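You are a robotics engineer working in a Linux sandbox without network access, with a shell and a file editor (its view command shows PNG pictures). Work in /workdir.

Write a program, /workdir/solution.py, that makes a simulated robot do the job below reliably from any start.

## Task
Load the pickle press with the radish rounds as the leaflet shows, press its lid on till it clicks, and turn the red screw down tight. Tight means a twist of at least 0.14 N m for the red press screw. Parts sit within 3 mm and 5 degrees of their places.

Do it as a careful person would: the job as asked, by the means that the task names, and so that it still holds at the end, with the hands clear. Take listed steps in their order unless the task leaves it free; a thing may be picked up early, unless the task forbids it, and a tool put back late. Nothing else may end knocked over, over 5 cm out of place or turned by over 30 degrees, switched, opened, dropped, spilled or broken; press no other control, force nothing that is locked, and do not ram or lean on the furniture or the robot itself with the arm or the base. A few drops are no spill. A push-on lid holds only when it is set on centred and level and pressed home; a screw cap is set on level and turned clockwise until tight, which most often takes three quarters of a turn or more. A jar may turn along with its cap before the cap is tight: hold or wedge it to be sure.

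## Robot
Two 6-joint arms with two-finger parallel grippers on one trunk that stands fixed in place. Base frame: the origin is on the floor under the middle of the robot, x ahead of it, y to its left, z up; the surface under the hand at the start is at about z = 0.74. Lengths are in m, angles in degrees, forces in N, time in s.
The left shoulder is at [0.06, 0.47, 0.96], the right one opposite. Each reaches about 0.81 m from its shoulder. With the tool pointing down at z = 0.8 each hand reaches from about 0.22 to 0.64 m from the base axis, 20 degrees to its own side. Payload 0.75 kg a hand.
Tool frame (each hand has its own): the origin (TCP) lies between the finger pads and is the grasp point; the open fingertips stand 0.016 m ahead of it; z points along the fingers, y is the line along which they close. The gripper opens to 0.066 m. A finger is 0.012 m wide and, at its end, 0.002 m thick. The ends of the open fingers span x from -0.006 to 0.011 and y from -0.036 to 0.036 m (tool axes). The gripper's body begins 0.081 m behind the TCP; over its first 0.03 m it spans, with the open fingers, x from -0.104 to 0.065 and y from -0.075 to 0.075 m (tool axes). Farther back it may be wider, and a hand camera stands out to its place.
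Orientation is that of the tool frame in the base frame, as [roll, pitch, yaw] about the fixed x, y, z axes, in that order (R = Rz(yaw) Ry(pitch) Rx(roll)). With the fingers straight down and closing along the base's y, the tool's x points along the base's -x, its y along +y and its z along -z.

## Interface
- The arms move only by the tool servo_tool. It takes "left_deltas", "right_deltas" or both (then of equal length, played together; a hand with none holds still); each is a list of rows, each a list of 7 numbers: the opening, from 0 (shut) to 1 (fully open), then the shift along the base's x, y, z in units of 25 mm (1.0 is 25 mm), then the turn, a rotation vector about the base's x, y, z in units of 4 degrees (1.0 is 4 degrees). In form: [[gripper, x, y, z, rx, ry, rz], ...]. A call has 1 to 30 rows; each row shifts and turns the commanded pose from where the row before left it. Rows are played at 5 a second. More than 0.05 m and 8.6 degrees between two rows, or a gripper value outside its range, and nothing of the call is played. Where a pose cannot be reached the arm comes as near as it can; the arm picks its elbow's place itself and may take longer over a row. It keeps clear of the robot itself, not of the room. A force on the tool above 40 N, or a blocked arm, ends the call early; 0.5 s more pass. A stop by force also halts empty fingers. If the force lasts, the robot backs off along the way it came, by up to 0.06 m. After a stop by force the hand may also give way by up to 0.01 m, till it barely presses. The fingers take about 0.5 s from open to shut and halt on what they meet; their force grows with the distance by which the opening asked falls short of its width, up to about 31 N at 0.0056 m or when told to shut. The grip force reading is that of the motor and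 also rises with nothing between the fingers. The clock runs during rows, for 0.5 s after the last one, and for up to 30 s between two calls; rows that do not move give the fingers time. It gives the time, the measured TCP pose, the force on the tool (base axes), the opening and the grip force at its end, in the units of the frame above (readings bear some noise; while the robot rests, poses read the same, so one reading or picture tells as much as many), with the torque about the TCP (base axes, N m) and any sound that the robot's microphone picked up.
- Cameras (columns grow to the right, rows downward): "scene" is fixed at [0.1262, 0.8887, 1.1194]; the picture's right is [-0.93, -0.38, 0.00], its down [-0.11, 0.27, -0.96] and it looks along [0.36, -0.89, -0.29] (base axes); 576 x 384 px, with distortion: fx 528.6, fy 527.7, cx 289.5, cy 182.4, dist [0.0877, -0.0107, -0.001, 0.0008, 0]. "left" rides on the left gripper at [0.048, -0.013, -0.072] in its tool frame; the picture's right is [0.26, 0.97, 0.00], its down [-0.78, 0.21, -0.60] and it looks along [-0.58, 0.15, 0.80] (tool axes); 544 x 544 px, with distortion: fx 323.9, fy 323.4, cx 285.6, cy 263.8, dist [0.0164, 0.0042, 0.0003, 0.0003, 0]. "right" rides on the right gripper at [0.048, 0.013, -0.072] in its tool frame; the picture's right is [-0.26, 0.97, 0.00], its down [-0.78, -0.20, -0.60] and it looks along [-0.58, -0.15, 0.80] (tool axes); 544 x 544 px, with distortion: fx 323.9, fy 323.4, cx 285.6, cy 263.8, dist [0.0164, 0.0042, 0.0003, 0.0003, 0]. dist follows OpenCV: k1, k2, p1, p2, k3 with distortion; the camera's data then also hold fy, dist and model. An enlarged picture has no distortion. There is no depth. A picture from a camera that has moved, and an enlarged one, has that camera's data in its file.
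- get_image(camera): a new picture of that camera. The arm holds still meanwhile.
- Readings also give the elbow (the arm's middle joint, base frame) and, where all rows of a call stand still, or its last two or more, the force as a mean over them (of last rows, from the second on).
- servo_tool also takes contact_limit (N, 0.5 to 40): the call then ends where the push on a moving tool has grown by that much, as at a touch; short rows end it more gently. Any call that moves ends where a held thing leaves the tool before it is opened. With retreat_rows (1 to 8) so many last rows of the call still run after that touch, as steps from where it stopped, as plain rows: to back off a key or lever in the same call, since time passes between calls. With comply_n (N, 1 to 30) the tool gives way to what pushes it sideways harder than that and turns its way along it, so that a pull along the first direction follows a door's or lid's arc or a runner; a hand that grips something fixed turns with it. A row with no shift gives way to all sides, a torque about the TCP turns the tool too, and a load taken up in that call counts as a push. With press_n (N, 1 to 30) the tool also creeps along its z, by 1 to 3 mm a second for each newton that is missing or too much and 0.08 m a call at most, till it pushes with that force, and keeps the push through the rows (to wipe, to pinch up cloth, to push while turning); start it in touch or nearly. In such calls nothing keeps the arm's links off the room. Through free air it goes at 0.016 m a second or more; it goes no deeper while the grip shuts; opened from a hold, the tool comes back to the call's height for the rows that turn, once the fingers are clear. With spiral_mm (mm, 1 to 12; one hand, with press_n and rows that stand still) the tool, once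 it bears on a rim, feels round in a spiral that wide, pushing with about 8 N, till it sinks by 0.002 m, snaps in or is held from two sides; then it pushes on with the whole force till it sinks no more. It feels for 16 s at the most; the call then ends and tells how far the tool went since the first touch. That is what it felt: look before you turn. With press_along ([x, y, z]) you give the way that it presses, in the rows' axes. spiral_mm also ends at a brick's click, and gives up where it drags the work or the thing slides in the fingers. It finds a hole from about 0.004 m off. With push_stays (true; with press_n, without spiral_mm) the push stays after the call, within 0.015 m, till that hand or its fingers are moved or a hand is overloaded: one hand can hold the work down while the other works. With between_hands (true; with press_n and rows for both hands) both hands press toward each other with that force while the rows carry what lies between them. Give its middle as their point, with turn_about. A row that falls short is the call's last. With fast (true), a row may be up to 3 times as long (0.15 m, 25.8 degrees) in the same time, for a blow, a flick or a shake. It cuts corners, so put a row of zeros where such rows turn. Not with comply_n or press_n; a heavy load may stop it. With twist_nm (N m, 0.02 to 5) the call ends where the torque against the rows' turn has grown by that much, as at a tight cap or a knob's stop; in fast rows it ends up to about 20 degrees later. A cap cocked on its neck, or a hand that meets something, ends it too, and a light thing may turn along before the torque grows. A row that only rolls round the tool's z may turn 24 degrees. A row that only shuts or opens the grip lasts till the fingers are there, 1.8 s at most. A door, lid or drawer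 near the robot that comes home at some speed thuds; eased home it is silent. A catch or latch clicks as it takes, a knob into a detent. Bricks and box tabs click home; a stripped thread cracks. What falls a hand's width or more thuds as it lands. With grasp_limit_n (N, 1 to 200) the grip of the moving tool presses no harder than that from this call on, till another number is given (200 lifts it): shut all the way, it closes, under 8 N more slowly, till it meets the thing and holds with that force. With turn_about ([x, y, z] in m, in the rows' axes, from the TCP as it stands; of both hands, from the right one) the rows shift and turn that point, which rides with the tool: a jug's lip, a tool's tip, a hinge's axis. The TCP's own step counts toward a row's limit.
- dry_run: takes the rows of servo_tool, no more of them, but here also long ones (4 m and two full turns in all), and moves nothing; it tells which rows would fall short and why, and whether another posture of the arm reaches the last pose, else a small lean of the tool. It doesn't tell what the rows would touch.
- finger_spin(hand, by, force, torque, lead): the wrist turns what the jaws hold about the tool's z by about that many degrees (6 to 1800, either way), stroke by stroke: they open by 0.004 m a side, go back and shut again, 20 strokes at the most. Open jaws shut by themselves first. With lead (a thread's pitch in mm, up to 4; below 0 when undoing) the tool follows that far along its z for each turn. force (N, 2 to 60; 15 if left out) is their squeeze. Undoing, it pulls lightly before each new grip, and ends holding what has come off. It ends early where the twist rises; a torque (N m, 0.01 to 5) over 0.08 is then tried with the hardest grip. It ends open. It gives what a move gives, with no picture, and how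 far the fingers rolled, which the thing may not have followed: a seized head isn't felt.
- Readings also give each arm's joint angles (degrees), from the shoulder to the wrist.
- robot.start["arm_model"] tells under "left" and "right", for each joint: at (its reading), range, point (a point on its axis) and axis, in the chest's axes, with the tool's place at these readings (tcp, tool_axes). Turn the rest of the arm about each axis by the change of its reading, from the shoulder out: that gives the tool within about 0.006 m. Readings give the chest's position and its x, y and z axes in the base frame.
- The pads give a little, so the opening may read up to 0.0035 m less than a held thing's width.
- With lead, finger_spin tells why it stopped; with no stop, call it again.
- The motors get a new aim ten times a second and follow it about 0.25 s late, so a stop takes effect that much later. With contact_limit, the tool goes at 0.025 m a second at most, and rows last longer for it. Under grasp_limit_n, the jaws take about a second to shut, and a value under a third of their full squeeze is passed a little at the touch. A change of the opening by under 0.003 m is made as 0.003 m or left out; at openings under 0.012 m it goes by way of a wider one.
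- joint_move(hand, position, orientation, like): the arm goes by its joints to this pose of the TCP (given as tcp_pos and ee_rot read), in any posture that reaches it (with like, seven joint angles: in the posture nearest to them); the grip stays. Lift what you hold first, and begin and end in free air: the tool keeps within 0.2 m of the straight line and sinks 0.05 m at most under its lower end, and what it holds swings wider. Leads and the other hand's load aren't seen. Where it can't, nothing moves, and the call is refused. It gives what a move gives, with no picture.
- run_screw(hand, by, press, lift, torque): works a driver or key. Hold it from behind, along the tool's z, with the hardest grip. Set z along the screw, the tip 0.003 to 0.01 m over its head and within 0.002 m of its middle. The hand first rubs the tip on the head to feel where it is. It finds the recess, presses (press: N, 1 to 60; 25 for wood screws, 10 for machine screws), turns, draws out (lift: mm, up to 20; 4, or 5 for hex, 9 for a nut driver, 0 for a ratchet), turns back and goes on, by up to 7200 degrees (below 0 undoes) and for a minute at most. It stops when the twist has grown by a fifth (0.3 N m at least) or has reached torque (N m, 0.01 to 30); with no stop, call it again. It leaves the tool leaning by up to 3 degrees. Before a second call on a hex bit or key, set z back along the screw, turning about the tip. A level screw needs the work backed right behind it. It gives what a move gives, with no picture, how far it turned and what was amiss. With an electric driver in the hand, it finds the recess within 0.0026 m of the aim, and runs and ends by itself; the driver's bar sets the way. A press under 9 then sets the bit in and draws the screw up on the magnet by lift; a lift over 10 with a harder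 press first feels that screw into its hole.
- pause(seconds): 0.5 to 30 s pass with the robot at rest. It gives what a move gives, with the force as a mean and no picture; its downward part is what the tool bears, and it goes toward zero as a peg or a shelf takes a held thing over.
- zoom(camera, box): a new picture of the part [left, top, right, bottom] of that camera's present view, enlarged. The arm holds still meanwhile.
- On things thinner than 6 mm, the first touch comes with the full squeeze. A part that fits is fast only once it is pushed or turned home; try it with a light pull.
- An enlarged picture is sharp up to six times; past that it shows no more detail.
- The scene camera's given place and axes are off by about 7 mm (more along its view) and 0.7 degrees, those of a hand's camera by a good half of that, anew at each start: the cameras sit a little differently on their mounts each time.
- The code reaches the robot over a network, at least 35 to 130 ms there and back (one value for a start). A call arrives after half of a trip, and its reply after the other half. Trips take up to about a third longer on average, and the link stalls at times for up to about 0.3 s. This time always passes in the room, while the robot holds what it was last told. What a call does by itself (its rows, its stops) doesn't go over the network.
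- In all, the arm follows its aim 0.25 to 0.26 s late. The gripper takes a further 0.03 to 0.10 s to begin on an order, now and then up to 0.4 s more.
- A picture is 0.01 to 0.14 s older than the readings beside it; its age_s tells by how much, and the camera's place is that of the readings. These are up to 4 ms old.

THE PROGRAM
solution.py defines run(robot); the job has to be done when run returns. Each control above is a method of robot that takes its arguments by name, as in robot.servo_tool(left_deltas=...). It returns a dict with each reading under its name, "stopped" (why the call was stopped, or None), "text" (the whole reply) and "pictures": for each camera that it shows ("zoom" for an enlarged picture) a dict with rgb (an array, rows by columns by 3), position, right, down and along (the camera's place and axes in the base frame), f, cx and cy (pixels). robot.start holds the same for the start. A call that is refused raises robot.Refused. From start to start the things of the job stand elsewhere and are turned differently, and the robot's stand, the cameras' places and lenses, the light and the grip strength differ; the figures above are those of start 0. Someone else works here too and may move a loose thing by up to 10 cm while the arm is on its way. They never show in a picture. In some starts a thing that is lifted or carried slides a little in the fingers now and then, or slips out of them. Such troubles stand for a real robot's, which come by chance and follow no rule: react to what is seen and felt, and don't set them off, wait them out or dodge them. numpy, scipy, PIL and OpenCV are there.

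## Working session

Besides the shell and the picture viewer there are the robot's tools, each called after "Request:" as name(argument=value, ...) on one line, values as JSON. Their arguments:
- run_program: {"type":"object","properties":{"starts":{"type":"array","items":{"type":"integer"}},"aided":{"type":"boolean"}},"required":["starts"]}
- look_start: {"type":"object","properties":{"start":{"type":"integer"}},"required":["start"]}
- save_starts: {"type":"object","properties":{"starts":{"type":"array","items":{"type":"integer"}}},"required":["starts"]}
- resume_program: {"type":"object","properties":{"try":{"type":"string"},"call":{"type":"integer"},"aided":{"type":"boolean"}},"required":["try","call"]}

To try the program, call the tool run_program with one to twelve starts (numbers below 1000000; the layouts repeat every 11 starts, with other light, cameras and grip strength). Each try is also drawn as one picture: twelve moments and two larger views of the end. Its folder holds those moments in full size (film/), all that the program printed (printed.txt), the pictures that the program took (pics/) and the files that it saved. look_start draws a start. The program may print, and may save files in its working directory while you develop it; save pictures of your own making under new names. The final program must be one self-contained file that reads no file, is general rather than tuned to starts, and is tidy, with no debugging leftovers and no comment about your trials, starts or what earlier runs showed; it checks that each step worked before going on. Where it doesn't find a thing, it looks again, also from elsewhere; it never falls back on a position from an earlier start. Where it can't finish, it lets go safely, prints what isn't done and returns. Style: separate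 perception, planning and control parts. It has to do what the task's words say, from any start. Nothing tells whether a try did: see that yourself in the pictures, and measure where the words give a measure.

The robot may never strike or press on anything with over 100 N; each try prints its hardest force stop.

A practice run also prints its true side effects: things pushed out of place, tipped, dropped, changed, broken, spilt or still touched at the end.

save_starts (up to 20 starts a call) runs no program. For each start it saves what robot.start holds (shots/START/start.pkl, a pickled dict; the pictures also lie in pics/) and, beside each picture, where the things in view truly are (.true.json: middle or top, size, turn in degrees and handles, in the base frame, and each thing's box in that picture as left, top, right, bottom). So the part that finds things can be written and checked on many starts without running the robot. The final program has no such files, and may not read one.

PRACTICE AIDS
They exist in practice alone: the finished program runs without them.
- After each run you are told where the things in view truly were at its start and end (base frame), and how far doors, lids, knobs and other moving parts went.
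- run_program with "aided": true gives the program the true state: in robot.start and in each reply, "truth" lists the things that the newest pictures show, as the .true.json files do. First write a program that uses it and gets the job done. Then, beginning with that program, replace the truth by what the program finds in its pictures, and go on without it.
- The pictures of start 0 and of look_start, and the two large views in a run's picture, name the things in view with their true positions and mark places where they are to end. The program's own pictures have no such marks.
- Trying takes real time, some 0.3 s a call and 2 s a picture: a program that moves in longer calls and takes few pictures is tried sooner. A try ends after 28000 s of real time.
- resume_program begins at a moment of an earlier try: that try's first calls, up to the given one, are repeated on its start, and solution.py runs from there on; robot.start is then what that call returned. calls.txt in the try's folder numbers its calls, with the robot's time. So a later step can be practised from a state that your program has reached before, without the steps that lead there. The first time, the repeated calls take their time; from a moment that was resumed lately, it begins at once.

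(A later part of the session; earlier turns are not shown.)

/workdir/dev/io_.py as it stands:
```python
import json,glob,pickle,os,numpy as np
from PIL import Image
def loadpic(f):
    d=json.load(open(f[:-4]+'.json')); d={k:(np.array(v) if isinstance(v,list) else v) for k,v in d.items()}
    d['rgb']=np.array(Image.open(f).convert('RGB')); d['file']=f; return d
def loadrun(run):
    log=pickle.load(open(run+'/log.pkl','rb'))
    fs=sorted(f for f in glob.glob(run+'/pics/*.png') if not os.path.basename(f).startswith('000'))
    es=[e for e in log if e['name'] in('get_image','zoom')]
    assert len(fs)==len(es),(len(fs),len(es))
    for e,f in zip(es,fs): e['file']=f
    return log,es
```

```bash
cd /workdir && cat src/g_arm.py src/h_job.py
```

```text
# ----------------------------------------------------------------------------
# Control, part 1: an arm with soft joints
# ----------------------------------------------------------------------------
class Setback(Exception):
    """A step went wrong in a way that another try may mend."""


class Unfinished(Exception):
    """The job can't go on."""


class Arm:
    """Drives one arm so that its true joints follow a path.

    The joints droop under the arm's weight, and friction holds each until the
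    command leads it by a dead band. So the command is kept ahead by both, and is
    taken back to the band's middle after a move, where the joints don't creep.
    A small Kalman filter learns where the robot's own command lies (six values),
    how it wanders (three) and how wide the bands are (six).
    """
    ROW = np.array([25 * MM] * 3 + [4 * DEG] * 3)
    DROOP = np.array([0, 1.37, 1.05, 6.0, 5.5, 0]) * DEG
    LOADED_BANDS = np.array([0, 0.68, 0, 0, 0, 0]) * DEG
    SCATTER = np.array([0.06, 0.09, 0.13, 0.12, 0.14, 0.16]) * DEG
    WANDER = 0.7 * MM
    LINK_WEIGHT = 5.0
    ROLL_STIFFNESS = 13.0

    def __init__(self, robot, world, hand):
        self.robot, self.world, self.hand = robot, world, hand
        self.chain = world.chains[hand]
        self.bands, self.wander = np.array([0.28, 0.13, 0.47, 0.11, 0.1, 0.3]) * DEG, np.zeros(3)
        self.covariance = np.diag(np.r_[np.zeros(6), np.full(3, self.WANDER),
                                        np.full(6, 0.08 * DEG)] ** 2)
        self.read(robot.start)
        self.opening, self.gripped, self.heard = self.width, 0.0, None
        self.lose_command()

    def read(self, reply):
        self.reply = reply
        self.width = self.world.width[self.hand] = reply[f"{self.hand}_width"]
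        self.world.moved(self.hand, self.chain.solve(stated_pose(reply, self.hand)))

    @property
    def readings(self):
        return self.world.angles[self.hand]

    @property
    def angles(self):
        """The joints' true angles, as far as they are known."""
        return self.readings + self.world.error(self.hand)

    @property
    def pose(self):
        return self.world.frame(self.hand)

    @property
    def twist(self):
        """The torque of the wrist, clockwise from above."""
        return self.reply[f"{self.hand}_wrist_torque"][2]

    def command_for(self, q, ways=0):
        """The command that rests the readings at q after the joints went those ways (-1 to 1)."""
        torques = self.chain.torques(q)
        if self.push:
            torques = torques + self.push / self.LINK_WEIGHT * self.chain.slopes(q)[2]
        return q - self.DROOP * torques + ways * (self.bands + self.LOADED_BANDS * np.abs(torques))

    def lose_command(self):
        """The robot has set its own command; guess it, and learn it anew from the next moves."""
        self.push = 0.0
        self.command = self.command_for(self.readings)
        self.covariance[:6], self.covariance[:, :6] = 0, 0
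        self.covariance[:6, :6] = np.diag(sigmas(4, 0.5) ** 2)

    def shift_command(self, step):
        self.command = self.chain.solve(nudged(self.chain.forward(self.command), step))

    def fade(self, distance):
        """The farther the tool goes, the less of the command's wander is left."""
        kept = np.exp(-distance / (40 * MM))
        self.shift_command(np.r_[(kept - 1) * self.wander, np.zeros(3)])
        self.wander = kept * self.wander
        self.covariance[6:9] *= kept
        self.covariance[:, 6:9] *= kept
        self.covariance[6:9, 6:9] += (1 - kept ** 2) * self.WANDER ** 2 * np.eye(3)

    def learn(self, start, goal, ways):
        """Joints that slid in free air, or failed to, show the command's place and their band."""
        slid = np.maximum((self.readings - start) * ways, (goal - self.readings) * ways) > 0.3 * DEG
        joints = np.linalg.inv(self.chain.slopes(goal))
        slopes = np.c_[joints, joints[:, :3], -np.diag(ways)][slid]
        expected = slopes @ self.covariance @ slopes.T + np.diag(self.SCATTER[slid] ** 2)
        gain = self.covariance @ slopes.T @ np.linalg.inv(expected)
        limit = 3 * np.sqrt(np.diag(expected))
        step = gain @ np.clip((self.readings - goal)[slid], -limit, limit)
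        self.covariance -= gain @ slopes @ self.covariance
        self.shift_command(step[:6] + np.r_[step[6:9], np.zeros(3)])
        self.wander, self.bands = self.wander + step[6:9], self.bands + step[9:]

    def rows_to(self, command):
        """The rows that take the command there; a single one, unless it would be too long."""
        size = offset(self.chain.forward(command), self.chain.forward(self.command)) / self.ROW
        count = 1 + int(np.linalg.norm(size.reshape(2, 3), axis=1).max() / 1.9)
        self.command = command
        return [[min(self.opening / Gripper.OPEN, 1.0), *(size / count).tolist()]] * count

    def still(self, count):
        return self.rows_to(self.command) * count

    def play(self, rows, **options):
        """Play rows; tell why the robot stopped short, if it did."""
        for first in range(0, len(rows), 30):
            self.read(self.robot.servo_tool(
                **{f"{self.hand}_deltas": rows[first:first + 30]}, **options))
            self.heard = self.heard or self.reply.get("heard")
            short = [key for key in self.reply if "out of reach" in key]
            if self.reply["stopped"] or short:
                self.lose_command()
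                self.check_load()
                return self.reply["stopped"] or short[0]
        self.check_load()
        return None

    def check_load(self):
        name = self.world.held(self.hand)
        if name and self.width < 0.5 * self.gripped:
            self.world.attach(name, None)
            raise Setback(f"the {name} slipped out of the fingers")

    def follow(self, path, free=True, **options):
        """Follow a path of true joint angles, through free air or into touch."""
        path = np.array(path) - self.world.error(self.hand)
        rows, start, ways = [], self.readings, np.zeros(6)
        self.fade(np.linalg.norm(offset(self.chain.forward(path[-1]),
                                        self.chain.forward(start))[:3]))
        goal = turned = start
        for q in path:
            going = np.abs(q - goal) > np.where(np.sign(q - goal) == ways, 0, 0.12 * DEG)
            turned = np.where(going & (np.sign(q - goal) != ways), goal, turned)
            ways, goal = np.where(going, np.sign(q - goal), ways), np.where(going, q, goal)
            rows += self.rows_to(self.command_for(goal, ways))
        stopped = self.play(rows + self.still(2) + self.rows_to(self.command_for(goal)), **options)
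        if free and stopped:
            raise Setback(f"the {self.hand} arm was stopped: {stopped}")
        if free:
            self.learn(turned, goal, ways)
        return stopped

    def glide(self, *poses, step=6 * MM, **options):
        """Go slowly along straight lines through the poses."""
        corners = [self.angles] + [self.chain.solve(T) for T in poses]
        return self.follow([q for a, b in zip(corners, corners[1:])
                            for q in path_between(self.chain, a, b, step, 2.5 * DEG)], **options)

    def settle(self, target, across=1.1 * MM, upright=1.4 * MM):
        """Go to the target, and try again while the miss is more than that."""
        for _ in range(10):
            miss = offset(self.pose, target)
            if np.linalg.norm(miss[:2]) < across and abs(miss[2]) < upright:
                break
            self.glide(target)

    def slide(self, shift):
        """Move the tool sideways by that much, leading it as far as the friction demands."""
        aim = goal = nudged(self.pose, np.r_[shift, np.zeros(4)])
        for _ in range(8):
            self.glide(aim, free=False)
            miss = offset(goal, self.pose)[:2]
            if np.linalg.norm(miss) < 0.7 * MM:
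                break
            aim = nudged(aim, np.r_[0.6 * miss, np.zeros(4)])

    def bear_down(self, target, force):
        """Push straight down with that force on what the tool touches at the target."""
        q, rows = self.chain.solve(target) - self.world.error(self.hand), []
        steps = 2 + int(abs(force - self.push) / 4)
        for self.push in np.linspace(self.push, force, steps)[1:]:
            rows += self.rows_to(self.command_for(q))
        return self.play(rows + self.still(3))

    def open(self, width, rows=3):
        """Set the fingers' gap, in so many even steps."""
        steps = []
        for self.opening in np.linspace(self.width, min(width, Gripper.OPEN), rows + 1)[1:]:
            steps += self.still(1)
        self.play(steps + self.still(1))

    def shut(self, force):
        self.opening = 0.0
        self.play(self.still(3), grasp_limit_n=force)
        self.gripped = self.width

    def roll(self, angle, step, **options):
        """Turn the wrist alone, so far a row; a positive angle is clockwise from above."""
        count = int(np.ceil(abs(angle) / step))
        stopped = self.play([row for _ in range(count) for row in self.rows_to(
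            self.command + np.r_[np.zeros(5), angle / count])] + self.still(2), **options)
        if options:
            self.covariance[:3, :3] += (0.7 * MM) ** 2 * np.eye(3)
        return stopped
# ----------------------------------------------------------------------------
# Control, part 2: looking, taking and setting down
# ----------------------------------------------------------------------------
class Worker:
    """The two arms and their cameras, with the skills that every step needs."""
    SURVEY = [(0.24, 0.17), (0.36, 0.06), (0.46, 0.17)]
    WIDER_SURVEY = [(0.22, 0.02), (0.24, 0.31), (0.38, 0.31), (0.52, 0.31), (0.38, 0.17)]
    PARTS = ("lid", "plate", "rack", "tub", *RADISHES, "screw")
    SLID, PUSHED = sigmas(4, 8), sigmas((5, 5, 0), (0, 0, 4))

    def __init__(self, robot):
        self.world = World({hand: Chain(robot.start["arm_model"][hand],
                                        robot.start["chest position"]) for hand in HANDS})
        self.arms = {hand: Arm(robot, self.world, hand) for hand in HANDS}
        self.eyes = Eyes(robot, self.world)
        self.planner = Planner(self.world)

    def overhead(self, hand, x, y, tilt=0.0):
        """A pose high over the table, y to the hand's own side."""
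        side = np.sign(self.world.chains[hand].shoulder[1])
        return tool_pose([x, side * y, TABLE + 0.27], 0.0, tilt)

    def travel(self, hand, target):
        arm = self.arms[hand]
        path = self.planner.route(hand, arm.angles, target)
        if self.planner.crowds(hand, path):
            self.park(other(hand))
        arm.follow(path)

    def park(self, hand):
        arm = self.arms[hand]
        arm.follow(self.planner.route(hand, arm.angles, self.overhead(hand, 0.27, 0.42, 30 * DEG)))

    def look(self, hand, names=None, around=None, loose=None):
        """Take a picture and track the parts in it; tell which were seen, missed or hidden.

        A held part may have slid a little, and so may the loose one.
        """
        view = self.eyes.view(hand, around)
        return {name: view.retrack(name, self.SLID)
                if name == loose or self.world.parent[name] in HANDS else view.track(name)
                for name in names or self.world.parts()}

    def calibrate(self):
        for hand in HANDS:
            self.arms[hand].opening = 30 * MM
            self.park(hand)
        for hand in HANDS:
            if not self.eyes.view(hand).fingers():
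                self.travel(hand, self.overhead(hand, 0.36, 0.36, 45 * DEG))
                if not self.eyes.view(hand).fingers():
                    raise Unfinished(f"the {hand} camera doesn't show its fingers")
            self.arms[hand].opening = Gripper.OPEN

    def missing(self):
        return [name for name in self.PARTS if name not in self.world.value]

    def search(self, hand, target):
        """Look from there, and search the picture for the parts that are missing."""
        self.arms[hand].opening = Gripper.OPEN
        self.travel(hand, target)
        view = self.eyes.view(hand)
        for name in self.world.parts():
            view.track(name)
        for _, group in itertools.groupby(self.missing(), kind_of):
            for name in group:
                if not view.find(name):
                    break

    def survey(self):
        """Look over the table until every part has been found."""
        free = [hand for hand in HANDS if not self.world.held(hand)]
        for places in (self.SURVEY, self.WIDER_SURVEY):
            for hand, place in itertools.product(free, places):
                if places is self.SURVEY or self.missing():
                    self.search(hand, self.overhead(hand, *place))
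        if self.missing():
            raise Unfinished(f"can't find the {', '.join(self.missing())}")

    def nearest_free(self, point):
        return sorted((hand for hand in HANDS if not self.world.held(hand)),
                      key=lambda hand: np.linalg.norm(point - self.world.chains[hand].shoulder))

    def relocate(self, name):
        """Find a part again that is not where it was: near its old place first, then anywhere."""
        place = np.r_[self.world.frame(name)[:2, 3], TABLE]
        self.world.forget(name)
        for hand in self.nearest_free(place):
            self.search(hand, self.planner.viewpoint(hand, place, 0.33, 18 * DEG))
            if not self.missing():
                return
        self.survey()

    def relocate_tub(self):
        """Find the tub again, by its lid once that is on; what it holds has gone with it."""
        world, before = self.world, self.world.frame("tub")
        inside = {name: world.value[name] for name in world.parts() if world.parent[name] == "tub"}
        sign, level = ("lid", LEVELS["lid"]) if "lid" in inside else ("tub", 0.0)
        world.forget("tub")
        for hand, slant in itertools.product(self.nearest_free(before[:3, 3]), (18, 35, 5)):
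            self.arms[hand].opening = Gripper.OPEN
            self.travel(hand, self.planner.viewpoint(hand, before[:3, 3], 0.36, slant * DEG))
            if self.eyes.view(hand).find(sign, level):
                found = world.frame(sign)
                turn = wrap(yaw_of(found) - yaw_of(before), np.pi / 2)
                world.set("tub", pose([*found[:2, 3], TABLE], rz(turn) @ before[:3, :3]),
                          sigmas((2, 2, 0.15), (0.08, 0.08, 1)))
                for name, T in inside.items():
                    world.set(name, T, sigmas(0.7, 0.7), "tub")
                self.look(hand)
                return
        raise Unfinished("can't find the tub any more")

    def watch(self, hand, names):
        """Let the other hand's camera see the tub and what is done there."""
        arm = self.arms[other(hand)]
        post = self.planner.viewpoint(arm.hand, carry(self.world.frame("tub"), RIM * UP),
                                      0.37, 48 * DEG)
        if np.linalg.norm(offset(post, arm.pose)[:3]) > 0.02:
            arm.opening = Gripper.OPEN
            arm.follow(self.planner.route(arm.hand, arm.angles, post))
        return self.look(arm.hand, names, around=names[0])

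    def hover(self, hand, target):
        """Go to a pose over the tub, and make sure that the tub is there; target tells the pose."""
        world = self.world
        sign = "lid" if world.parent["lid"] == "tub" else "tub"
        for _ in range(3):
            self.travel(hand, target())
            world.loosen("tub", sigmas((1, 1, 0), (0, 0, 0.7)))
            if world.held(hand):
                world.loosen(world.held(hand), sigmas(0.7, 1.5))
            if self.look(hand)[sign] or self.watch(hand, [sign])[sign]:
                return
            world.loosen("tub", self.PUSHED)
            if not self.watch(hand, [sign])[sign]:
                self.park(hand)
                self.relocate_tub()
        raise Unfinished("the tub doesn't stay in sight")

    def inspect(self, hand, names):
        """Look into the tub from above."""
        self.arms[hand].opening = Gripper.OPEN
        self.hover(hand, lambda: self.planner.viewpoint(
            hand, carry(self.world.frame("tub"), 0.03 * UP), 0.22, 15 * DEG))
        return self.look(hand, names)

    def take(self, name, transfer):
        """Grip a part and lift it."""
        world, hand, grip = self.world, transfer.hand, transfer.grip
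        arm = self.arms[hand]

        def target():
            return world.frame(name) @ transfer.grasp

        arm.opening = min((grip.width + 14) * MM, Gripper.OPEN)
        self.travel(hand, raised(target(), 0.05))
        world.loosen(name, sigmas((1.5, 1.5, 0), (0, 0, 0 if grip.kind == "radish" else 1.5)))
        if not self.look(hand, loose=name)[name]:
            raise Setback(f"the {name} is not where it was")
        arm.glide(raised(target(), 0.03), raised(target(), 0.008))
        if self.look(hand, [name])[name] is False:
            raise Setback(f"the {name} is not between the fingers")
        arm.settle(target(), across=1.5 * MM)
        arm.shut(grip.force)
        if abs(arm.width / MM - grip.width + 1.5) > 1.5 + 0.12 * grip.width:
            raise Setback(f"the fingers didn't close on the {name}")
        if grip.kind in ("rack", "plate", "lid") and world.parent[name] is None:
            self.planner.vacant.append(world.frame(name)[:2, 3])
        world.attach(name, hand)
        world.loosen(name, sigmas(1.5, 3))
        arm.glide(raised(arm.pose, 0.04))
        self.look(hand, [name])

    def release(self, hand, name, grip, parent):
        arm = self.arms[hand]
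        self.world.attach(name, parent)
        arm.open(arm.gripped + (1.3 + 2 * grip.gap) * MM)
        arm.glide(raised(arm.pose, 0.06))

    def put_down(self, name, transfer):
        """Set the held part down at a stop on its way."""
        world, arm = self.world, self.arms[transfer.hand]

        def tool():
            seat = self.planner.seat(arm.hand, name, transfer.grip, transfer.stop)
            return (transfer.stop if seat is None else seat) @ world.frame(arm.hand, name)

        self.travel(arm.hand, raised(tool(), 0.025))
        self.look(arm.hand)
        arm.glide(raised(tool(), 0.008), tool(), free=False)
        self.release(arm.hand, name, transfer.grip, None)
        world.loosen(name, sigmas(2, 4))
        if not self.look(arm.hand, [name], loose=name)[name]:
            self.relocate(name)

    def fetch(self, name, goal):
        """Get the part into a hand, in a grip that suits its goal in the tub."""
        for _ in range(3):
            transfer = self.planner.transfer(
                name, self.planner.arriving(name, self.world.frame("tub") @ goal))
            if not np.isfinite(transfer.cost):
                raise Unfinished(f"no hand can bring the {name} to its place")
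            self.take(name, transfer)
            if transfer.stop is None:
                return transfer
            self.put_down(name, transfer)
        raise Unfinished(f"the {name} doesn't come to lie so that it can be taken")

    def seat(self, name, transfer, goal):
        """The held part's pose in the tub that suits its grip."""
        tub = self.world.frame("tub")
        seat = self.planner.seat(transfer.hand, name, transfer.grip, tub @ goal)
        if seat is None:
            raise Setback(f"the {name} sits badly in the fingers")
        return inverse(tub) @ seat

    def let_go(self):
        """Put down what the hands hold, open them and lift them clear."""
        for hand, arm in self.arms.items():
            name = self.world.held(hand)
            if arm.push:
                arm.bear_down(arm.pose, 0.0)
            if name:
                grip = GRIPS[kind_of(name)]
                stops = self.planner.stops(name)
                stop = min(stops, key=lambda T: self.planner.strain(
                    hand, T @ self.world.frame(hand, name)))
                self.put_down(name, Transfer(0.0, hand, grip, None, stop))
            elif arm.pose[2, 3] < TABLE + 0.14:
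                arm.open(max(arm.width + 6 * MM, arm.opening))
                arm.glide(raised(arm.pose, 0.06), free=False)
```

```bash
cd /workdir && cat src/i_steps.py; cat dev/full.py; cat dev/show.sh dev/res.sh dev/mk.py
```

```text
# ----------------------------------------------------------------------------
# Control, part 3: the steps of the job
# ----------------------------------------------------------------------------
class Job(Worker):
    """The leaflet's steps, each with its check."""
    DROP = 5 * MM
    # Readings of the wrist's torque (N m); its own friction makes up about 0.15 of them.
    FREE_TWIST, TIGHT_TWIST = 0.3, 0.46

    def steps(self):
        return [("find the parts", self.prepare),
                ("put the rack in", lambda: self.repeat(self.insert, "rack")),
                ("lay the radish rounds on it", self.load_rounds),
                ("put the plate on them", lambda: self.repeat(self.insert, "plate")),
                ("see that the screw stays in reach", lambda: self.repeat(self.lay_out, "screw")),
                ("set the lid on", lambda: self.repeat(self.insert, "lid")),
                ("press the lid on", lambda: self.repeat(self.press_lid, "lid")),
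                ("stand the screw in the lid", lambda: self.repeat(self.stand_screw, "screw")),
                ("turn the screw tight", lambda: self.repeat(self.tighten, "screw"))]

    def prepare(self):
        self.calibrate()
        self.survey()

    def repeat(self, step, name, *arguments):
        """Try a step; after a setback, let go, find the part again and try anew."""
        for _ in range(6):
            try:
                return step(name, *arguments)
            except Setback as setback:
                print(f"{setback}; trying again")
                self.recover(name)
        raise Unfinished(f"too much went wrong with the {name}")

    def recover(self, name):
        for _ in range(3):
            try:
                self.let_go()
                if name not in self.world.value:
                    self.survey()
                elif self.world.parent[name] is None:
                    self.relocate(name)
                return
            except Setback as setback:
                print(f"{setback}; trying again")

    def insert(self, name):
        """Lower one of the square parts into the tub's mouth."""
        world = self.world
        turn = yaw_of(world.frame(name, "tub"))
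        goal = pose(LEVELS[name] * UP, rz(turn - wrap(turn, np.pi / 2)))
        transfer = self.fetch(name, goal)
        hand, arm = transfer.hand, self.arms[transfer.hand]
        seat = self.seat(name, transfer, goal)

        def way():
            tub = world.frame("tub")
            poses = funnel(tub @ seat, tub, arm.chain.bearing(tub[:3, 3]),
                           (4 if name == "lid" else 8) * DEG)
            return [T @ world.frame(hand, name) for T in poses]

        for _ in range(3):
            self.hover(hand, lambda: raised(way()[0], 0.025))
            self.watch(hand, ["tub", name])
            arm.glide(way()[0])
            self.watch(hand, ["tub", name])
            self.look(hand, [name, "tub"])
            arm.glide(way()[1], step=3 * MM, free=False)
            arm.glide(*way()[2:5], step=2 * MM, free=False)
            if self.follows(arm, way()[4], 4 * MM):
                arm.glide(way()[5], step=3 * MM, free=False)
                world.loosen(name, sigmas(1, 2))
                self.look(hand, [name])
                if self.rests(name, seat, 3.5 * MM, 3 * DEG):
                    break
            arm.glide(raised(arm.pose, 0.02), free=False)
        else:
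            raise Setback(f"the {name} doesn't go into the tub")
        self.release(hand, name, transfer.grip, "tub")
        world.set(name, seat, sigmas(1, 1), "tub")
        if self.inspect(hand, [name])[name] is False or not self.rests(name, seat, 3 * MM, 3 * DEG):
            world.attach(name, None)
            raise Setback(f"the {name} doesn't lie level in the tub")

    def follows(self, arm, target, slack):
        """Whether the hand has come down to the target."""
        return offset(arm.pose, target)[2] < slack

    def rests(self, name, seat, slack, tilt):
        """Whether the part is level and as deep in the tub as its seat."""
        T = self.world.frame(name, "tub")
        return abs(T[2, 3] - seat[2, 3]) < slack and tilt_of(T) < tilt

    def place_of(self, quarter):
        """A round's place in the tub; the rack has a little play there."""
        return pose([*(quarter + self.world.frame("rack", "tub")[:2, 3] / 2), LEVELS["radish"]])

    def load_rounds(self):
        rounds, quarters = list(RADISHES), list(QUARTERS)
        while rounds:
            index, quarter = self.planner.next_round(rounds, [
                self.world.frame("tub") @ raised(self.place_of(q), self.DROP) for q in quarters])
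            self.repeat(self.lay_round, rounds.pop(index), quarters.pop(quarter))

    def lay_round(self, name, quarter):
        world, place = self.world, self.place_of(quarter)
        if world.parent[name] is None:
            transfer = self.fetch(name, raised(place, self.DROP))
            hand, arm = transfer.hand, self.arms[transfer.hand]

            def tool(height):
                return raised(world.frame("tub") @ seat @ world.frame(hand, name), height)

            seat = self.seat(name, transfer, raised(place, self.DROP))
            self.hover(hand, lambda: tool(0.07))
            seat = self.seat(name, transfer, raised(place, self.DROP))
            arm.glide(tool(0.05), tool(0.022))
            self.look(hand)
            arm.glide(tool(0.012), tool(0.0), step=3 * MM)
            world.loosen(name, sigmas(0.7, 2))
            self.look(hand)
            arm.settle(tool(0.0), across=0.8 * MM)
            self.release(hand, name, transfer.grip, "tub")
            world.set(name, place, sigmas((2.5, 2.5, 0.5), (1, 1, 0.1)), "tub")
        for _ in range(6):
            if not self.inspect(self.nearest_free(world.frame(name)[:3, 3])[0], [name])[name]:
                world.attach(name, None)
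                raise Setback(f"the {name} doesn't lie flat in its quarter")
            if self.misplaced(name, quarter) < 2.4 * MM:
                return
            self.drag(name, self.place_of(quarter))
        raise Setback(f"the {name} is still off its place")

    def misplaced(self, name, quarter):
        """How far a round is from its place, measured from the tub or from the rack."""
        miss = self.world.frame(name, "tub")[:2, 3] - quarter
        return max(np.linalg.norm(miss), np.linalg.norm(miss - self.world.value["rack"][:2, 3]))

    def drag(self, name, place):
        """Slide a round to its place, with the fingertips resting on its top."""
        world, width = self.world, 14 * MM
        hand, tool = self.planner.pointing(carry(world.frame(name), 22 * MM * UP), width, name,
                                           tilts=range(0, 26, 5))
        if hand is None:
            raise Unfinished(f"no hand can straighten the {name}")
        arm, tool = self.arms[hand], inverse(world.frame("tub")) @ tool
        arm.opening = width
        self.hover(hand, lambda: raised(world.frame("tub") @ tool, 0.05))
        arm.glide(raised(world.frame("tub") @ tool, 0.005))
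        arm.glide(world.frame("tub") @ tool, free=False)
        arm.bear_down(arm.pose, 4.0)
        for _ in range(4):
            world.loosen(name, sigmas((2, 2, 0), 0))
            seen = self.look(hand)[name]
            miss = offset(world.frame("tub") @ place, world.frame(name))[:2]
            if np.linalg.norm(miss) < 0.9 * MM:
                break
            arm.slide(miss)
            world.value[name] = nudged(world.value[name],
                                       np.r_[miss @ world.frame("tub")[:2, :2], np.zeros(4)])
            if not seen:
                break
        arm.bear_down(arm.pose, 0.0)
        arm.glide(raised(arm.pose, 0.05))
        world.loosen(name, sigmas((1.5, 1.5, 0), 0))

    def lay_out(self, name):
        transfer = self.planner.early_transfer()
        if transfer:
            self.take(name, transfer)
            self.put_down(name, transfer)

    def press_lid(self, name):
        """Press beside the lid's boss with both fingertips, harder and harder, till it clicks."""
        world, width = self.world, 52 * MM
        hand, tool = self.planner.pointing(carry(world.frame(name), 11.9 * MM * UP), width, name,
                                           tilts=range(0, 21, 5))
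        if hand is None:
            raise Unfinished("no hand can press on the lid")
        arm, tool = self.arms[hand], inverse(world.frame("tub")) @ tool
        arm.opening = width
        self.hover(hand, lambda: raised(world.frame("tub") @ tool, 0.035))
        tool = world.frame("tub") @ tool
        arm.settle(raised(tool, 0.003))
        arm.heard = None
        for force in range(12, 45, 4):
            if arm.bear_down(tool, force) or arm.heard:
                break
        clicked = arm.heard
        arm.bear_down(tool, 0.0)
        arm.glide(raised(tool, 0.04))
        if not clicked:
            raise Setback("the lid didn't click")

    def screw_pose(self, height):
        return pose([*self.world.frame("lid", "tub")[:2, 3], height])

    def stand_screw(self, name):
        """Set the screw into the lid's hole, where it stands on its thread."""
        world, goal = self.world, self.screw_pose(LEVELS[name])
        transfer = self.fetch(name, goal)
        hand, arm = transfer.hand, self.arms[transfer.hand]

        def tool(height):
            return raised(world.frame("tub") @ seat @ world.frame(hand, name), height)

        for _ in range(3):
            seat = self.seat(name, transfer, goal)
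            self.hover(hand, lambda: tool(0.053))
            seat = self.seat(name, transfer, self.screw_pose(LEVELS[name]))
            arm.glide(tool(0.032))
            self.watch(hand, [name, "lid"])
            self.look(hand)
            arm.settle(tool(0.031))
            arm.glide(tool(0.019), step=2 * MM, free=False)
            if self.follows(arm, tool(0.019), 3.5 * MM):
                arm.glide(tool(0.001), step=3 * MM, free=False)
                world.loosen(name, sigmas(1, 3))
                self.look(hand, [name])
                if self.rests(name, seat, 5 * MM, 6 * DEG):
                    break
            arm.glide(raised(arm.pose, 0.03), free=False)
        else:
            raise Setback("the screw doesn't go into the lid")
        self.release(hand, name, transfer.grip, "tub")
        world.set(name, self.screw_pose(LEVELS[name]) @ pose(rotation=rz(yaw_of(
            world.frame(name, "tub")))), sigmas((0.4, 0.4, 1), (0.7, 0.7, 6)), "tub")
        if not self.inspect(hand, [name])[name]:
            world.attach(name, None)
            raise Setback("the screw doesn't stand in the lid")

    def tighten(self, name):
        """Turn the screw down stroke by stroke, looking at it and at the lid after each."""
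        world = self.world
        hand = self.planner.turning_hand()
        if hand is None:
            raise Unfinished("no hand can turn the screw")
        arm = self.arms[hand]

        def grasp():
            return self.planner.knob_grasp(hand)

        def to_go():
            return world.frame(name, "tub")[2, 3] - SCREW_HOME

        arm.opening = Gripper.OPEN
        self.hover(hand, lambda: raised(grasp(), 0.025))
        for _ in range(16):
            arm.glide(raised(grasp(), 0.002))
            arm.settle(grasp())
            arm.shut(200)
            if abs(arm.width - 45 * MM) > 4 * MM:
                raise Setback("the fingers didn't close on the screw's knob")
            start = arm.angles[5]
            tight = self.stroke(arm, (7 if to_go() > 2.7 * MM else 2.5) * DEG)
            turned = arm.angles[5] - start
            arm.bear_down(arm.pose, 0.0)
            arm.open(Gripper.OPEN)
            world.value[name] = world.value[name] @ pose(-turned / 2 / np.pi * PITCH * UP,
                                                         rz(-turned))
            world.loosen(name, sigmas((0, 0, 0.5), (0, 0, 5)))
            world.loosen("tub", sigmas((2, 2, 0), (0, 0, 3)))
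            arm.glide(raised(arm.pose, 0.012))
            arm.roll(-(arm.angles[5] + 130 * DEG), 7.5 * DEG)
            if not all(self.look(hand, ["lid", name], loose=name).values()):
                raise Setback("the screw or the lid is not where it was")
            if tight and to_go() < 2.5 * MM:
                return
        raise Unfinished("the screw doesn't get tight")

    def stroke(self, arm, pace):
        """Turn the gripped knob, at that pace while it runs free, else by steps; True if tight.

        Bearing down on the knob keeps the tub from turning along.
        """
        steps = 0
        while arm.angles[5] < 150 * DEG and steps < 60:
            if not arm.push:
                arm.bear_down(arm.pose, 22.0)
            for _ in range(4):
                arm.roll(min(self.TIGHT_TWIST + 0.07 - arm.twist, 0.35) / arm.ROLL_STIFFNESS, DEG)
                if arm.twist > self.TIGHT_TWIST:
                    return True
            steps += 4
            if arm.twist < self.FREE_TWIST and steps < 16:
                arm.roll(155 * DEG - arm.angles[5], pace, twist_nm=0.1)
        return False


def run(robot):
    job = Job(robot)
    steps = job.steps()
    try:
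        while steps:
            steps[0][1]()
            steps.pop(0)
    except (Unfinished, Setback, robot.Refused) as trouble:
        print(f"Stopped: {trouble}. Not done: {'; '.join(title for title, _ in steps)}.")
    else:
        print("The press is loaded, its lid has clicked and the screw is tight.")
    try:
        job.let_go()
        for hand in HANDS:
            job.park(hand)
    except (Unfinished, Setback, robot.Refused) as trouble:
        print(f"The hands may not be clear: {trouble}.")
import builtins as _bi
def print(*a): P('PRINT',*a); _bi.print(str(a[0])[:60])
def _wrap(cls,name,after=None,before=None):
    f=getattr(cls,name)
    def g(self,*a,**k):
        if before: before(self,*a,**k)
        r=f(self,*a,**k)
        if after: after(self,r,*a,**k)
        return r
    setattr(cls,name,g)
def _n(): return f'[{_R[0].n}]'
_wrap(Worker,'take',before=lambda s,n,t:P(_n(),'TAKE',n,'%.1f'%t.cost,t.hand,t.grip.kind,'head',round(heading_of(t.grasp)/DEG),'vert',round(np.arccos(-(s.world.frame(n)@t.grasp)[2,2])/DEG),'stop' if t.stop is not None else ''),
      after=lambda s,r,n,t:P(_n(),'  took',s.arms[t.hand].width,U(s.world.frame(t.hand,n),t.grasp)))
for _m in('relocate','relocate_tub','drag','put_down','survey','let_go'): _wrap(Worker if hasattr(Worker,_m) else Job,_m,before=lambda s,*a,_m=_m:P(_n(),_m.upper(),*[x for x in a if isinstance(x,str)]))
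_wrap(Job,'follows',after=lambda s,r,arm,t,sl:P(_n(),'  follows',r,U(arm.pose,t)))
_wrap(Job,'rests',after=lambda s,r,n,seat,*a:P(_n(),'  rests',r,U(s.world.frame(n,'tub'),seat)))
_wrap(Worker,'inspect',after=lambda s,r,h,names:P(_n(),'  inspect',r,[U(s.world.frame(n,'tub')) for n in names]))
_wrap(Arm,'roll',after=lambda s,r,a,st,**k:k and P(_n(),'  roll',round(a/DEG),round(s.angles[5]/DEG),r,s.reply[s.hand+'_wrist_torque'][2],s.reply[s.hand+'_force'],'z %.1f'%(s.world.frame('screw','tub')[2,3]/MM),'tub',U(s.world.frame('tub'))[[0,1,5]]))
_wrap(Arm,'bear_down',after=lambda s,r,t,f:f and P(_n(),'  bear',f,r,s.reply[s.hand+'_force'],U(s.pose,t)[:3]))
_wrap(Job,'stroke',after=lambda s,r,arm,pace:P(_n(),'  stroke',r,round(arm.angles[5]/DEG),arm.twist))
_wrap(Arm,'roll',after=lambda s,r,a,st,**k:st<2*DEG and P('      step %.1f %.2f'%(s.angles[5]/DEG,s.twist)))
_wrap(Job,'misplaced',after=lambda s,r,n,q:P(_n(),'  misplaced %.1f'%(r/MM)))
_wrap(Job,'repeat',before=lambda s,step,n,*a:_R[0].mark(s,f'{step.__name__} {n}'))
_st={}
def _rel(s,hand,name,grip,parent):
    if 'radish' in name and parent: w=s.world; _st[name]=(w.frame(name,'tub'),w.frame(hand,'tub'),hand)
def _ins(s,r,hand,names):
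    n=names[0]
    if n in _st:
        T,H,hand=_st.pop(n); F=s.world.frame(n,'tub'); rack=s.world.frame('rack','tub')[:2,3]; q=np.sign(F[:2,3])*0.028+rack/2
        lean=tilt_of(T); d=unit(T[:2,2]); u=unit(H[:2,1]); u*=np.sign(u@d); v=unit(H[:2,0]-u*(u@H[:2,0])); mid=carry(T,[0,0,0.012])
        low=carry(T,ring(circle(19.2),0)*MM)[:,2].min()-LEVELS['radish']
        P('RAD',hand,' '.join('%.1f'%x for x in [lean/DEG,np.arcsin(d@v)/DEG,np.arcsin(H[:2,2]@v)/DEG,low/MM,*[a@b/MM for a in(mid[:2]-q,F[:2,3]-q) for b in(u,v)],np.sign(v@q),np.linalg.norm(rack)/MM]),r[n])
_wrap(Worker,'release',before=_rel); _wrap(Worker,'inspect',after=_ins)
def resume(R,first):
    job=R.restore(Job,BLOB); steps=job.steps()[first:]
    try:
        for t,f in steps: f()
    finally: P('END',R.n)
    job.let_go()
    for h in HANDS: job.park(h)
def experiment(R):
    try: real_run(R)
    finally: P('END',R.n)
#!/bin/bash
grep -v "sees\|follows True\|rests True\|  bear\|  took" /workdir/runs/$1/out.txt | cut -c1-${2:-150} | awk '/  step/{printf "%s/%s ",$2,$3; next}{print}'
#!/bin/bash
# usage: res.sh run_folder mark first_step_index
cd /workdir; (cat dev/full.py; echo "experiment=lambda R:resume(R,$3)") > tmp/e.py; python3 dev/mk.py tmp/e.py "$1" "$2"
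# usage: mk.py dev/eN.py [run_folder mark]  -> solution.py
import sys,glob,pickle,base64,zlib
src=[open(f).read().rstrip('\n')+'\n' for f in sorted(glob.glob('/workdir/src/*.py'))]
s='\n\n'.join(src)
if len(sys.argv)>1:
    blob=None
    if len(sys.argv)>3:
        m=pickle.load(open(sys.argv[2]+'/marks.pkl','rb'))[sys.argv[3]]; blob=base64.b64encode(zlib.compress(m)).decode(); print('resume at call',pickle.loads(m)['n'])
    s=s.replace('\ndef run(robot):','\ndef real_run(robot):')+'\n'+open('/workdir/dev/logged.py').read()+f'\nBLOB={blob!r}\n'+open(sys.argv[1]).read()
compile(s,'solution.py','exec')
open('/workdir/solution.py','w').write(s)
```

```bash
cd /workdir
cat dev/t3.py; cat dev/t9.py; cat dev/lib.py; cat dev/logged.py; grep -h "PRINT" runs/0[23]*/out.txt | cut -c1-110 | sort | uniq -c | sort -rn | head -30
```

```text
exec(open('/workdir/dev/t1.py').read().split("if __name__")[0])
st=loadlog('runs/006_start0')[0]
def world_of(L):
    w=World(chains_of(st)); k=0
    for h in HANDS: w.width[h]=.066; w.set(camera_of(h),pose([.048,0,-.072]),sigmas(1,1),h)
    seen=set()
    for t in truth(L):
        kind=KIND.get(t['name'])
        if not kind or any(np.linalg.norm(np.array(t['centre'])-c)<.015 for c in seen): continue
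        seen.add(tuple(t['centre'])); n=kind
        if kind=='radish': n=RADISHES[k]; k+=1
        R=rz(t['yaw']*DEG)@(rx(np.pi/2) if kind=='screw' else np.eye(3))
        w.set(n,pose(t['centre'],R)@pose([0,0,-{'tub':33,'rack':12.5,'plate':11,'lid':17,'radish':11,'screw':-12.6}[kind]*MM]),sigmas(1,1))
    return w
if __name__=='__main__':
  for L in range(11):
    w=world_of(L); pl=Planner(w); tub=w.frame('tub'); line=f'{L}: '; t0=time.time()
    def d(t): return f'{t.cost:.1f}{t.hand[0]}{np.arccos(-t.grasp[2,2])/DEG:.0f}{"*"*(t.stop is not None)}'
    def tr(n,g): return d(pl.transfer(n,pl.arriving(n,g)))
    turn=yaw_of(w.frame('rack','tub')); g=tub@pose(LEVELS['rack']*UP,rz(turn-wrap(turn,np.pi/2)))
    line+='rack '+tr('rack',g); pl.vacant.append(w.frame('rack')[:2,3]); w.value['rack']=g
    for n,q in zip(RADISHES,QUARTERS[[0,2,1,3]]):
        g=tub@pose([*q,LEVELS['radish']+.005]); line+=' | '+tr(n,g); w.value[n]=raised(g,-.005)
    for n in ('plate','lid','screw'):
        g=tub@pose(LEVELS[n]*UP+(.01*UP if n=='screw' else 0)); line+=f' | {n} '+tr(n,g); pl.vacant.append(w.frame(n)[:2,3]); w.value[n]=g
    print(line,'%.1fs'%(time.time()-t0))
exec(open('/workdir/dev/t3.py').read().split("if __name__=='__main__':\n  for L")[0])
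for L in range(11):
    w=world_of(L); pl=Planner(w); tub=w.frame('tub'); line=f'{L}: '; t0=time.time()
    def d(t): return f'{t.cost:.1f}{t.hand[0]}{np.arccos(-t.grasp[2,2])/DEG:.0f}{"*"*(t.stop is not None)}'+(t.grip.kind if t.stop is not None else '')
    def tr(n,g): return d(pl.transfer(n,pl.arriving(n,g)))
    turn=yaw_of(w.frame('rack','tub')); g=tub@pose(LEVELS['rack']*UP,rz(turn-wrap(turn,np.pi/2)))
    line+='rack '+tr('rack',g); pl.vacant.append(w.frame('rack')[:2,3]); w.value['rack']=g
    for n,q in zip(RADISHES,QUARTERS[[0,2,1,3]]):
        g=tub@pose([*q,LEVELS['radish']+.005]); line+=' | '+tr(n,g); w.value[n]=raised(g,-.005)
    for n in ('plate','lid','screw'):
        g=tub@pose(LEVELS[n]*UP); line+=f' | {n} '+tr(n,g); pl.vacant.append(w.frame(n)[:2,3]); w.value[n]=g
    h=pl.turning_hand()
    print(line,h,h and (w.chains[h].solve(pl.knob_grasp(h))/DEG).round(),'%.1fs'%(time.time()-t0))
import sys,pickle,json,time,glob,os
sys.path.insert(0,'/workdir/dev')
from PIL import Image
from io_ import loadpic
for f_ in sorted(glob.glob('/workdir/src/*.py')): exec(compile(open(f_).read(),f_,'exec'))
np.set_printoptions(precision=2,suppress=True,linewidth=200)
def toolT(st,h): return pose(st[h+'_tcp_pos'],Rotation.from_euler('xyz',st[h+'_ee_rot'],degrees=True).as_matrix())
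def loadlog(run):
    log=pickle.load(open(run+'/log.pkl','rb'))
    fs=sorted(f for f in glob.glob(run+'/pics/*.png') if not os.path.basename(f).startswith('000'))
    es=[e for e in log if e['name'] in('get_image','zoom')]
    for e,f in zip(es,fs): e['file']=f
    return log
def chains_of(st): return {h:Chain(st['arm_model'][h],st['chest position']) for h in HANDS}
import pickle as _pk, time as _tm, base64 as _b64, zlib as _zl, traceback as _tb
np.set_printoptions(precision=2,suppress=True,linewidth=200)
_out=[]
def P(*a): _out.append(' '.join(str(x) for x in a))
def U(T,S=None): return np.round(offset(T,np.eye(4) if S is None else S)/sigmas(1,1),1)
class Logged:
    def __init__(s,r):
        s._r=r; s.start=r.start; s.Refused=r.Refused; s.log=[]; s.n=0; s.tag=None; s.marks={}
        s.log.append(s._strip(r.start,'start',{}))
    def _strip(s,r,name,k):
        e={a:b for a,b in r.items() if a!='pictures'}; e['name']=name; e['args']=k; e['n']=s.n; e['tag']=s.tag
        e['pics']={c:{a:b for a,b in p.items() if a!='rgb'} for c,p in r.get('pictures',{}).items()}
        return e
    def __getattr__(s,name):
        f=getattr(s._r,name)
        def g(**k):
            r=f(**k); s.n+=1; s.log.append(s._strip(r,name,k))
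            odd={a:b for a,b in r.items() if b is not None and not a.startswith(('left_','right_','chest')) and a not in('text','time','pictures','truth','taken') and 'joints allow' not in a and 'times; it has' not in a}
            if odd: P(f'  [{s.n}] {name}',odd)
            return r
        return g
    def mark(s,job,label):
        st={'n':s.n,'world':{k:v for k,v in vars(job.world).items() if k!='chains'},'shoulders':{h:c.shoulder for h,c in job.world.chains.items()},
            'arms':{h:{k:v for k,v in vars(a).items() if k not in('robot','world','chain','reply')} for h,a in job.arms.items()},
            'mounts':job.eyes.mounts,'lenses':{h:{k:v for k,v in vars(l).items() if k not in('rgb','smooth','open')} for h,l in job.eyes.lenses.items()},
            'planner':{k:v for k,v in vars(job.planner).items() if k!='world'},'job':{k:v for k,v in vars(job).items() if k not in('robot','world','arms','eyes','planner')}}
        s.marks[label]=_pk.dumps(st); P(f'MARK {label} call {s.n}')
    def restore(s,cls,blob):
        st=_pk.loads(_zl.decompress(_b64.b64decode(blob))); s.n=st['n']
        def make(c,d): o=c.__new__(c); vars(o).update(d); return o
        w=make(World,st['world']); w.chains={h:make(Chain,{'shoulder':p}) for h,p in st['shoulders'].items()}
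        job=s.job=make(cls,st["job"]); job.robot=s; job.world=w
        job.arms={h:make(Arm,dict(d,robot=s,world=w,chain=w.chains[h],reply=s.start)) for h,d in st['arms'].items()}
        job.eyes=make(Eyes,dict(robot=s,world=w,mounts=st['mounts'],lenses={h:make(Picture,d) for h,d in st['lenses'].items()}))
        job.planner=make(Planner,dict(st['planner'],world=w)); return job
    def save(s):
        if getattr(s._r,'offline',False) is True: return
        _pk.dump(s.log,open('log.pkl','wb')); _pk.dump(s.marks,open('marks.pkl','wb')); open('out.txt','w').write('\n'.join(_out)+'\n')
_track=View.track
_fits=[]
def _tr(self,name):
    w=self.world; T0=w.frame(name,self.camera); f0=self.fit; got=[]
    self.fit=lambda *a:got.append(f0(*a)) or got[-1]
    r=_track(self,name); del self.fit; f=got[0]
    _fits.append((_R[0].n,self.picture,name,f,r)) if getattr(_R[0]._r,'offline',False) is True else None
    if r is not None: P(f'    [{_R[0].n}] {self.hand} sees {name}: {r} {f.count}/{f.expected} s={getattr(f,"surprise",-1):.0f}',U(f.T,T0))
    return r
View.track=_tr
_R=[None]
def run(robot):
    robot=_R[0]=Logged(robot)
    try: experiment(robot)
    except Exception:
        P(_tb.format_exc()); print(_tb.format_exc()[-400:])
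    finally: robot.save()
      9 PRINT the screw or the lid is not where it was; trying again
      9 PRINT the screw is not where it was; trying again
      6 PRINT The press is loaded, its lid has clicked and the screw is tight.
      4 PRINT the radish 2 slipped out of the fingers; trying again
      2 PRINT the radish 4 is still off its place; trying again
      2 PRINT the radish 1 slipped out of the fingers; trying again
      2 PRINT the radish 1 is still off its place; trying again
      2 PRINT the rack is not where it was; trying again
      2 PRINT Stopped: no hand can bring the screw to its place. Not done: stand the screw in the lid; turn the screw 
      2 PRINT Stopped: can't find the screw. Not done: stand the screw in the lid; turn the screw tight.
      1 PRINT the right arm was stopped: stopped in row 6 (right hand): the held thing left the tool; the commanded po
      1 PRINT the right arm was stopped: stopped in row 30 (right hand): the held thing left the tool; the commanded p
      1 PRINT the right arm was stopped: stopped in row 12 (right hand): the held thing left the tool; the commanded p
      1 PRINT the radish 3 is still off its place; trying again
      1 PRINT the radish 3 is not where it was; trying again
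      1 PRINT the left arm was stopped: stopped in row 7 (left hand): the held thing left the tool; the commanded pose
      1 PRINT the fingers didn't close on the screw's knob; trying again
      1 PRINT Stopped: too much went wrong with the screw. Not done: turn the screw tight.
      1 PRINT Stopped: no hand can turn the screw. Not done: turn the screw tight.
      1 PRINT Stopped: can't find the radish 2. Not done: lay the radish rounds on it; put the plate on them; see that
```

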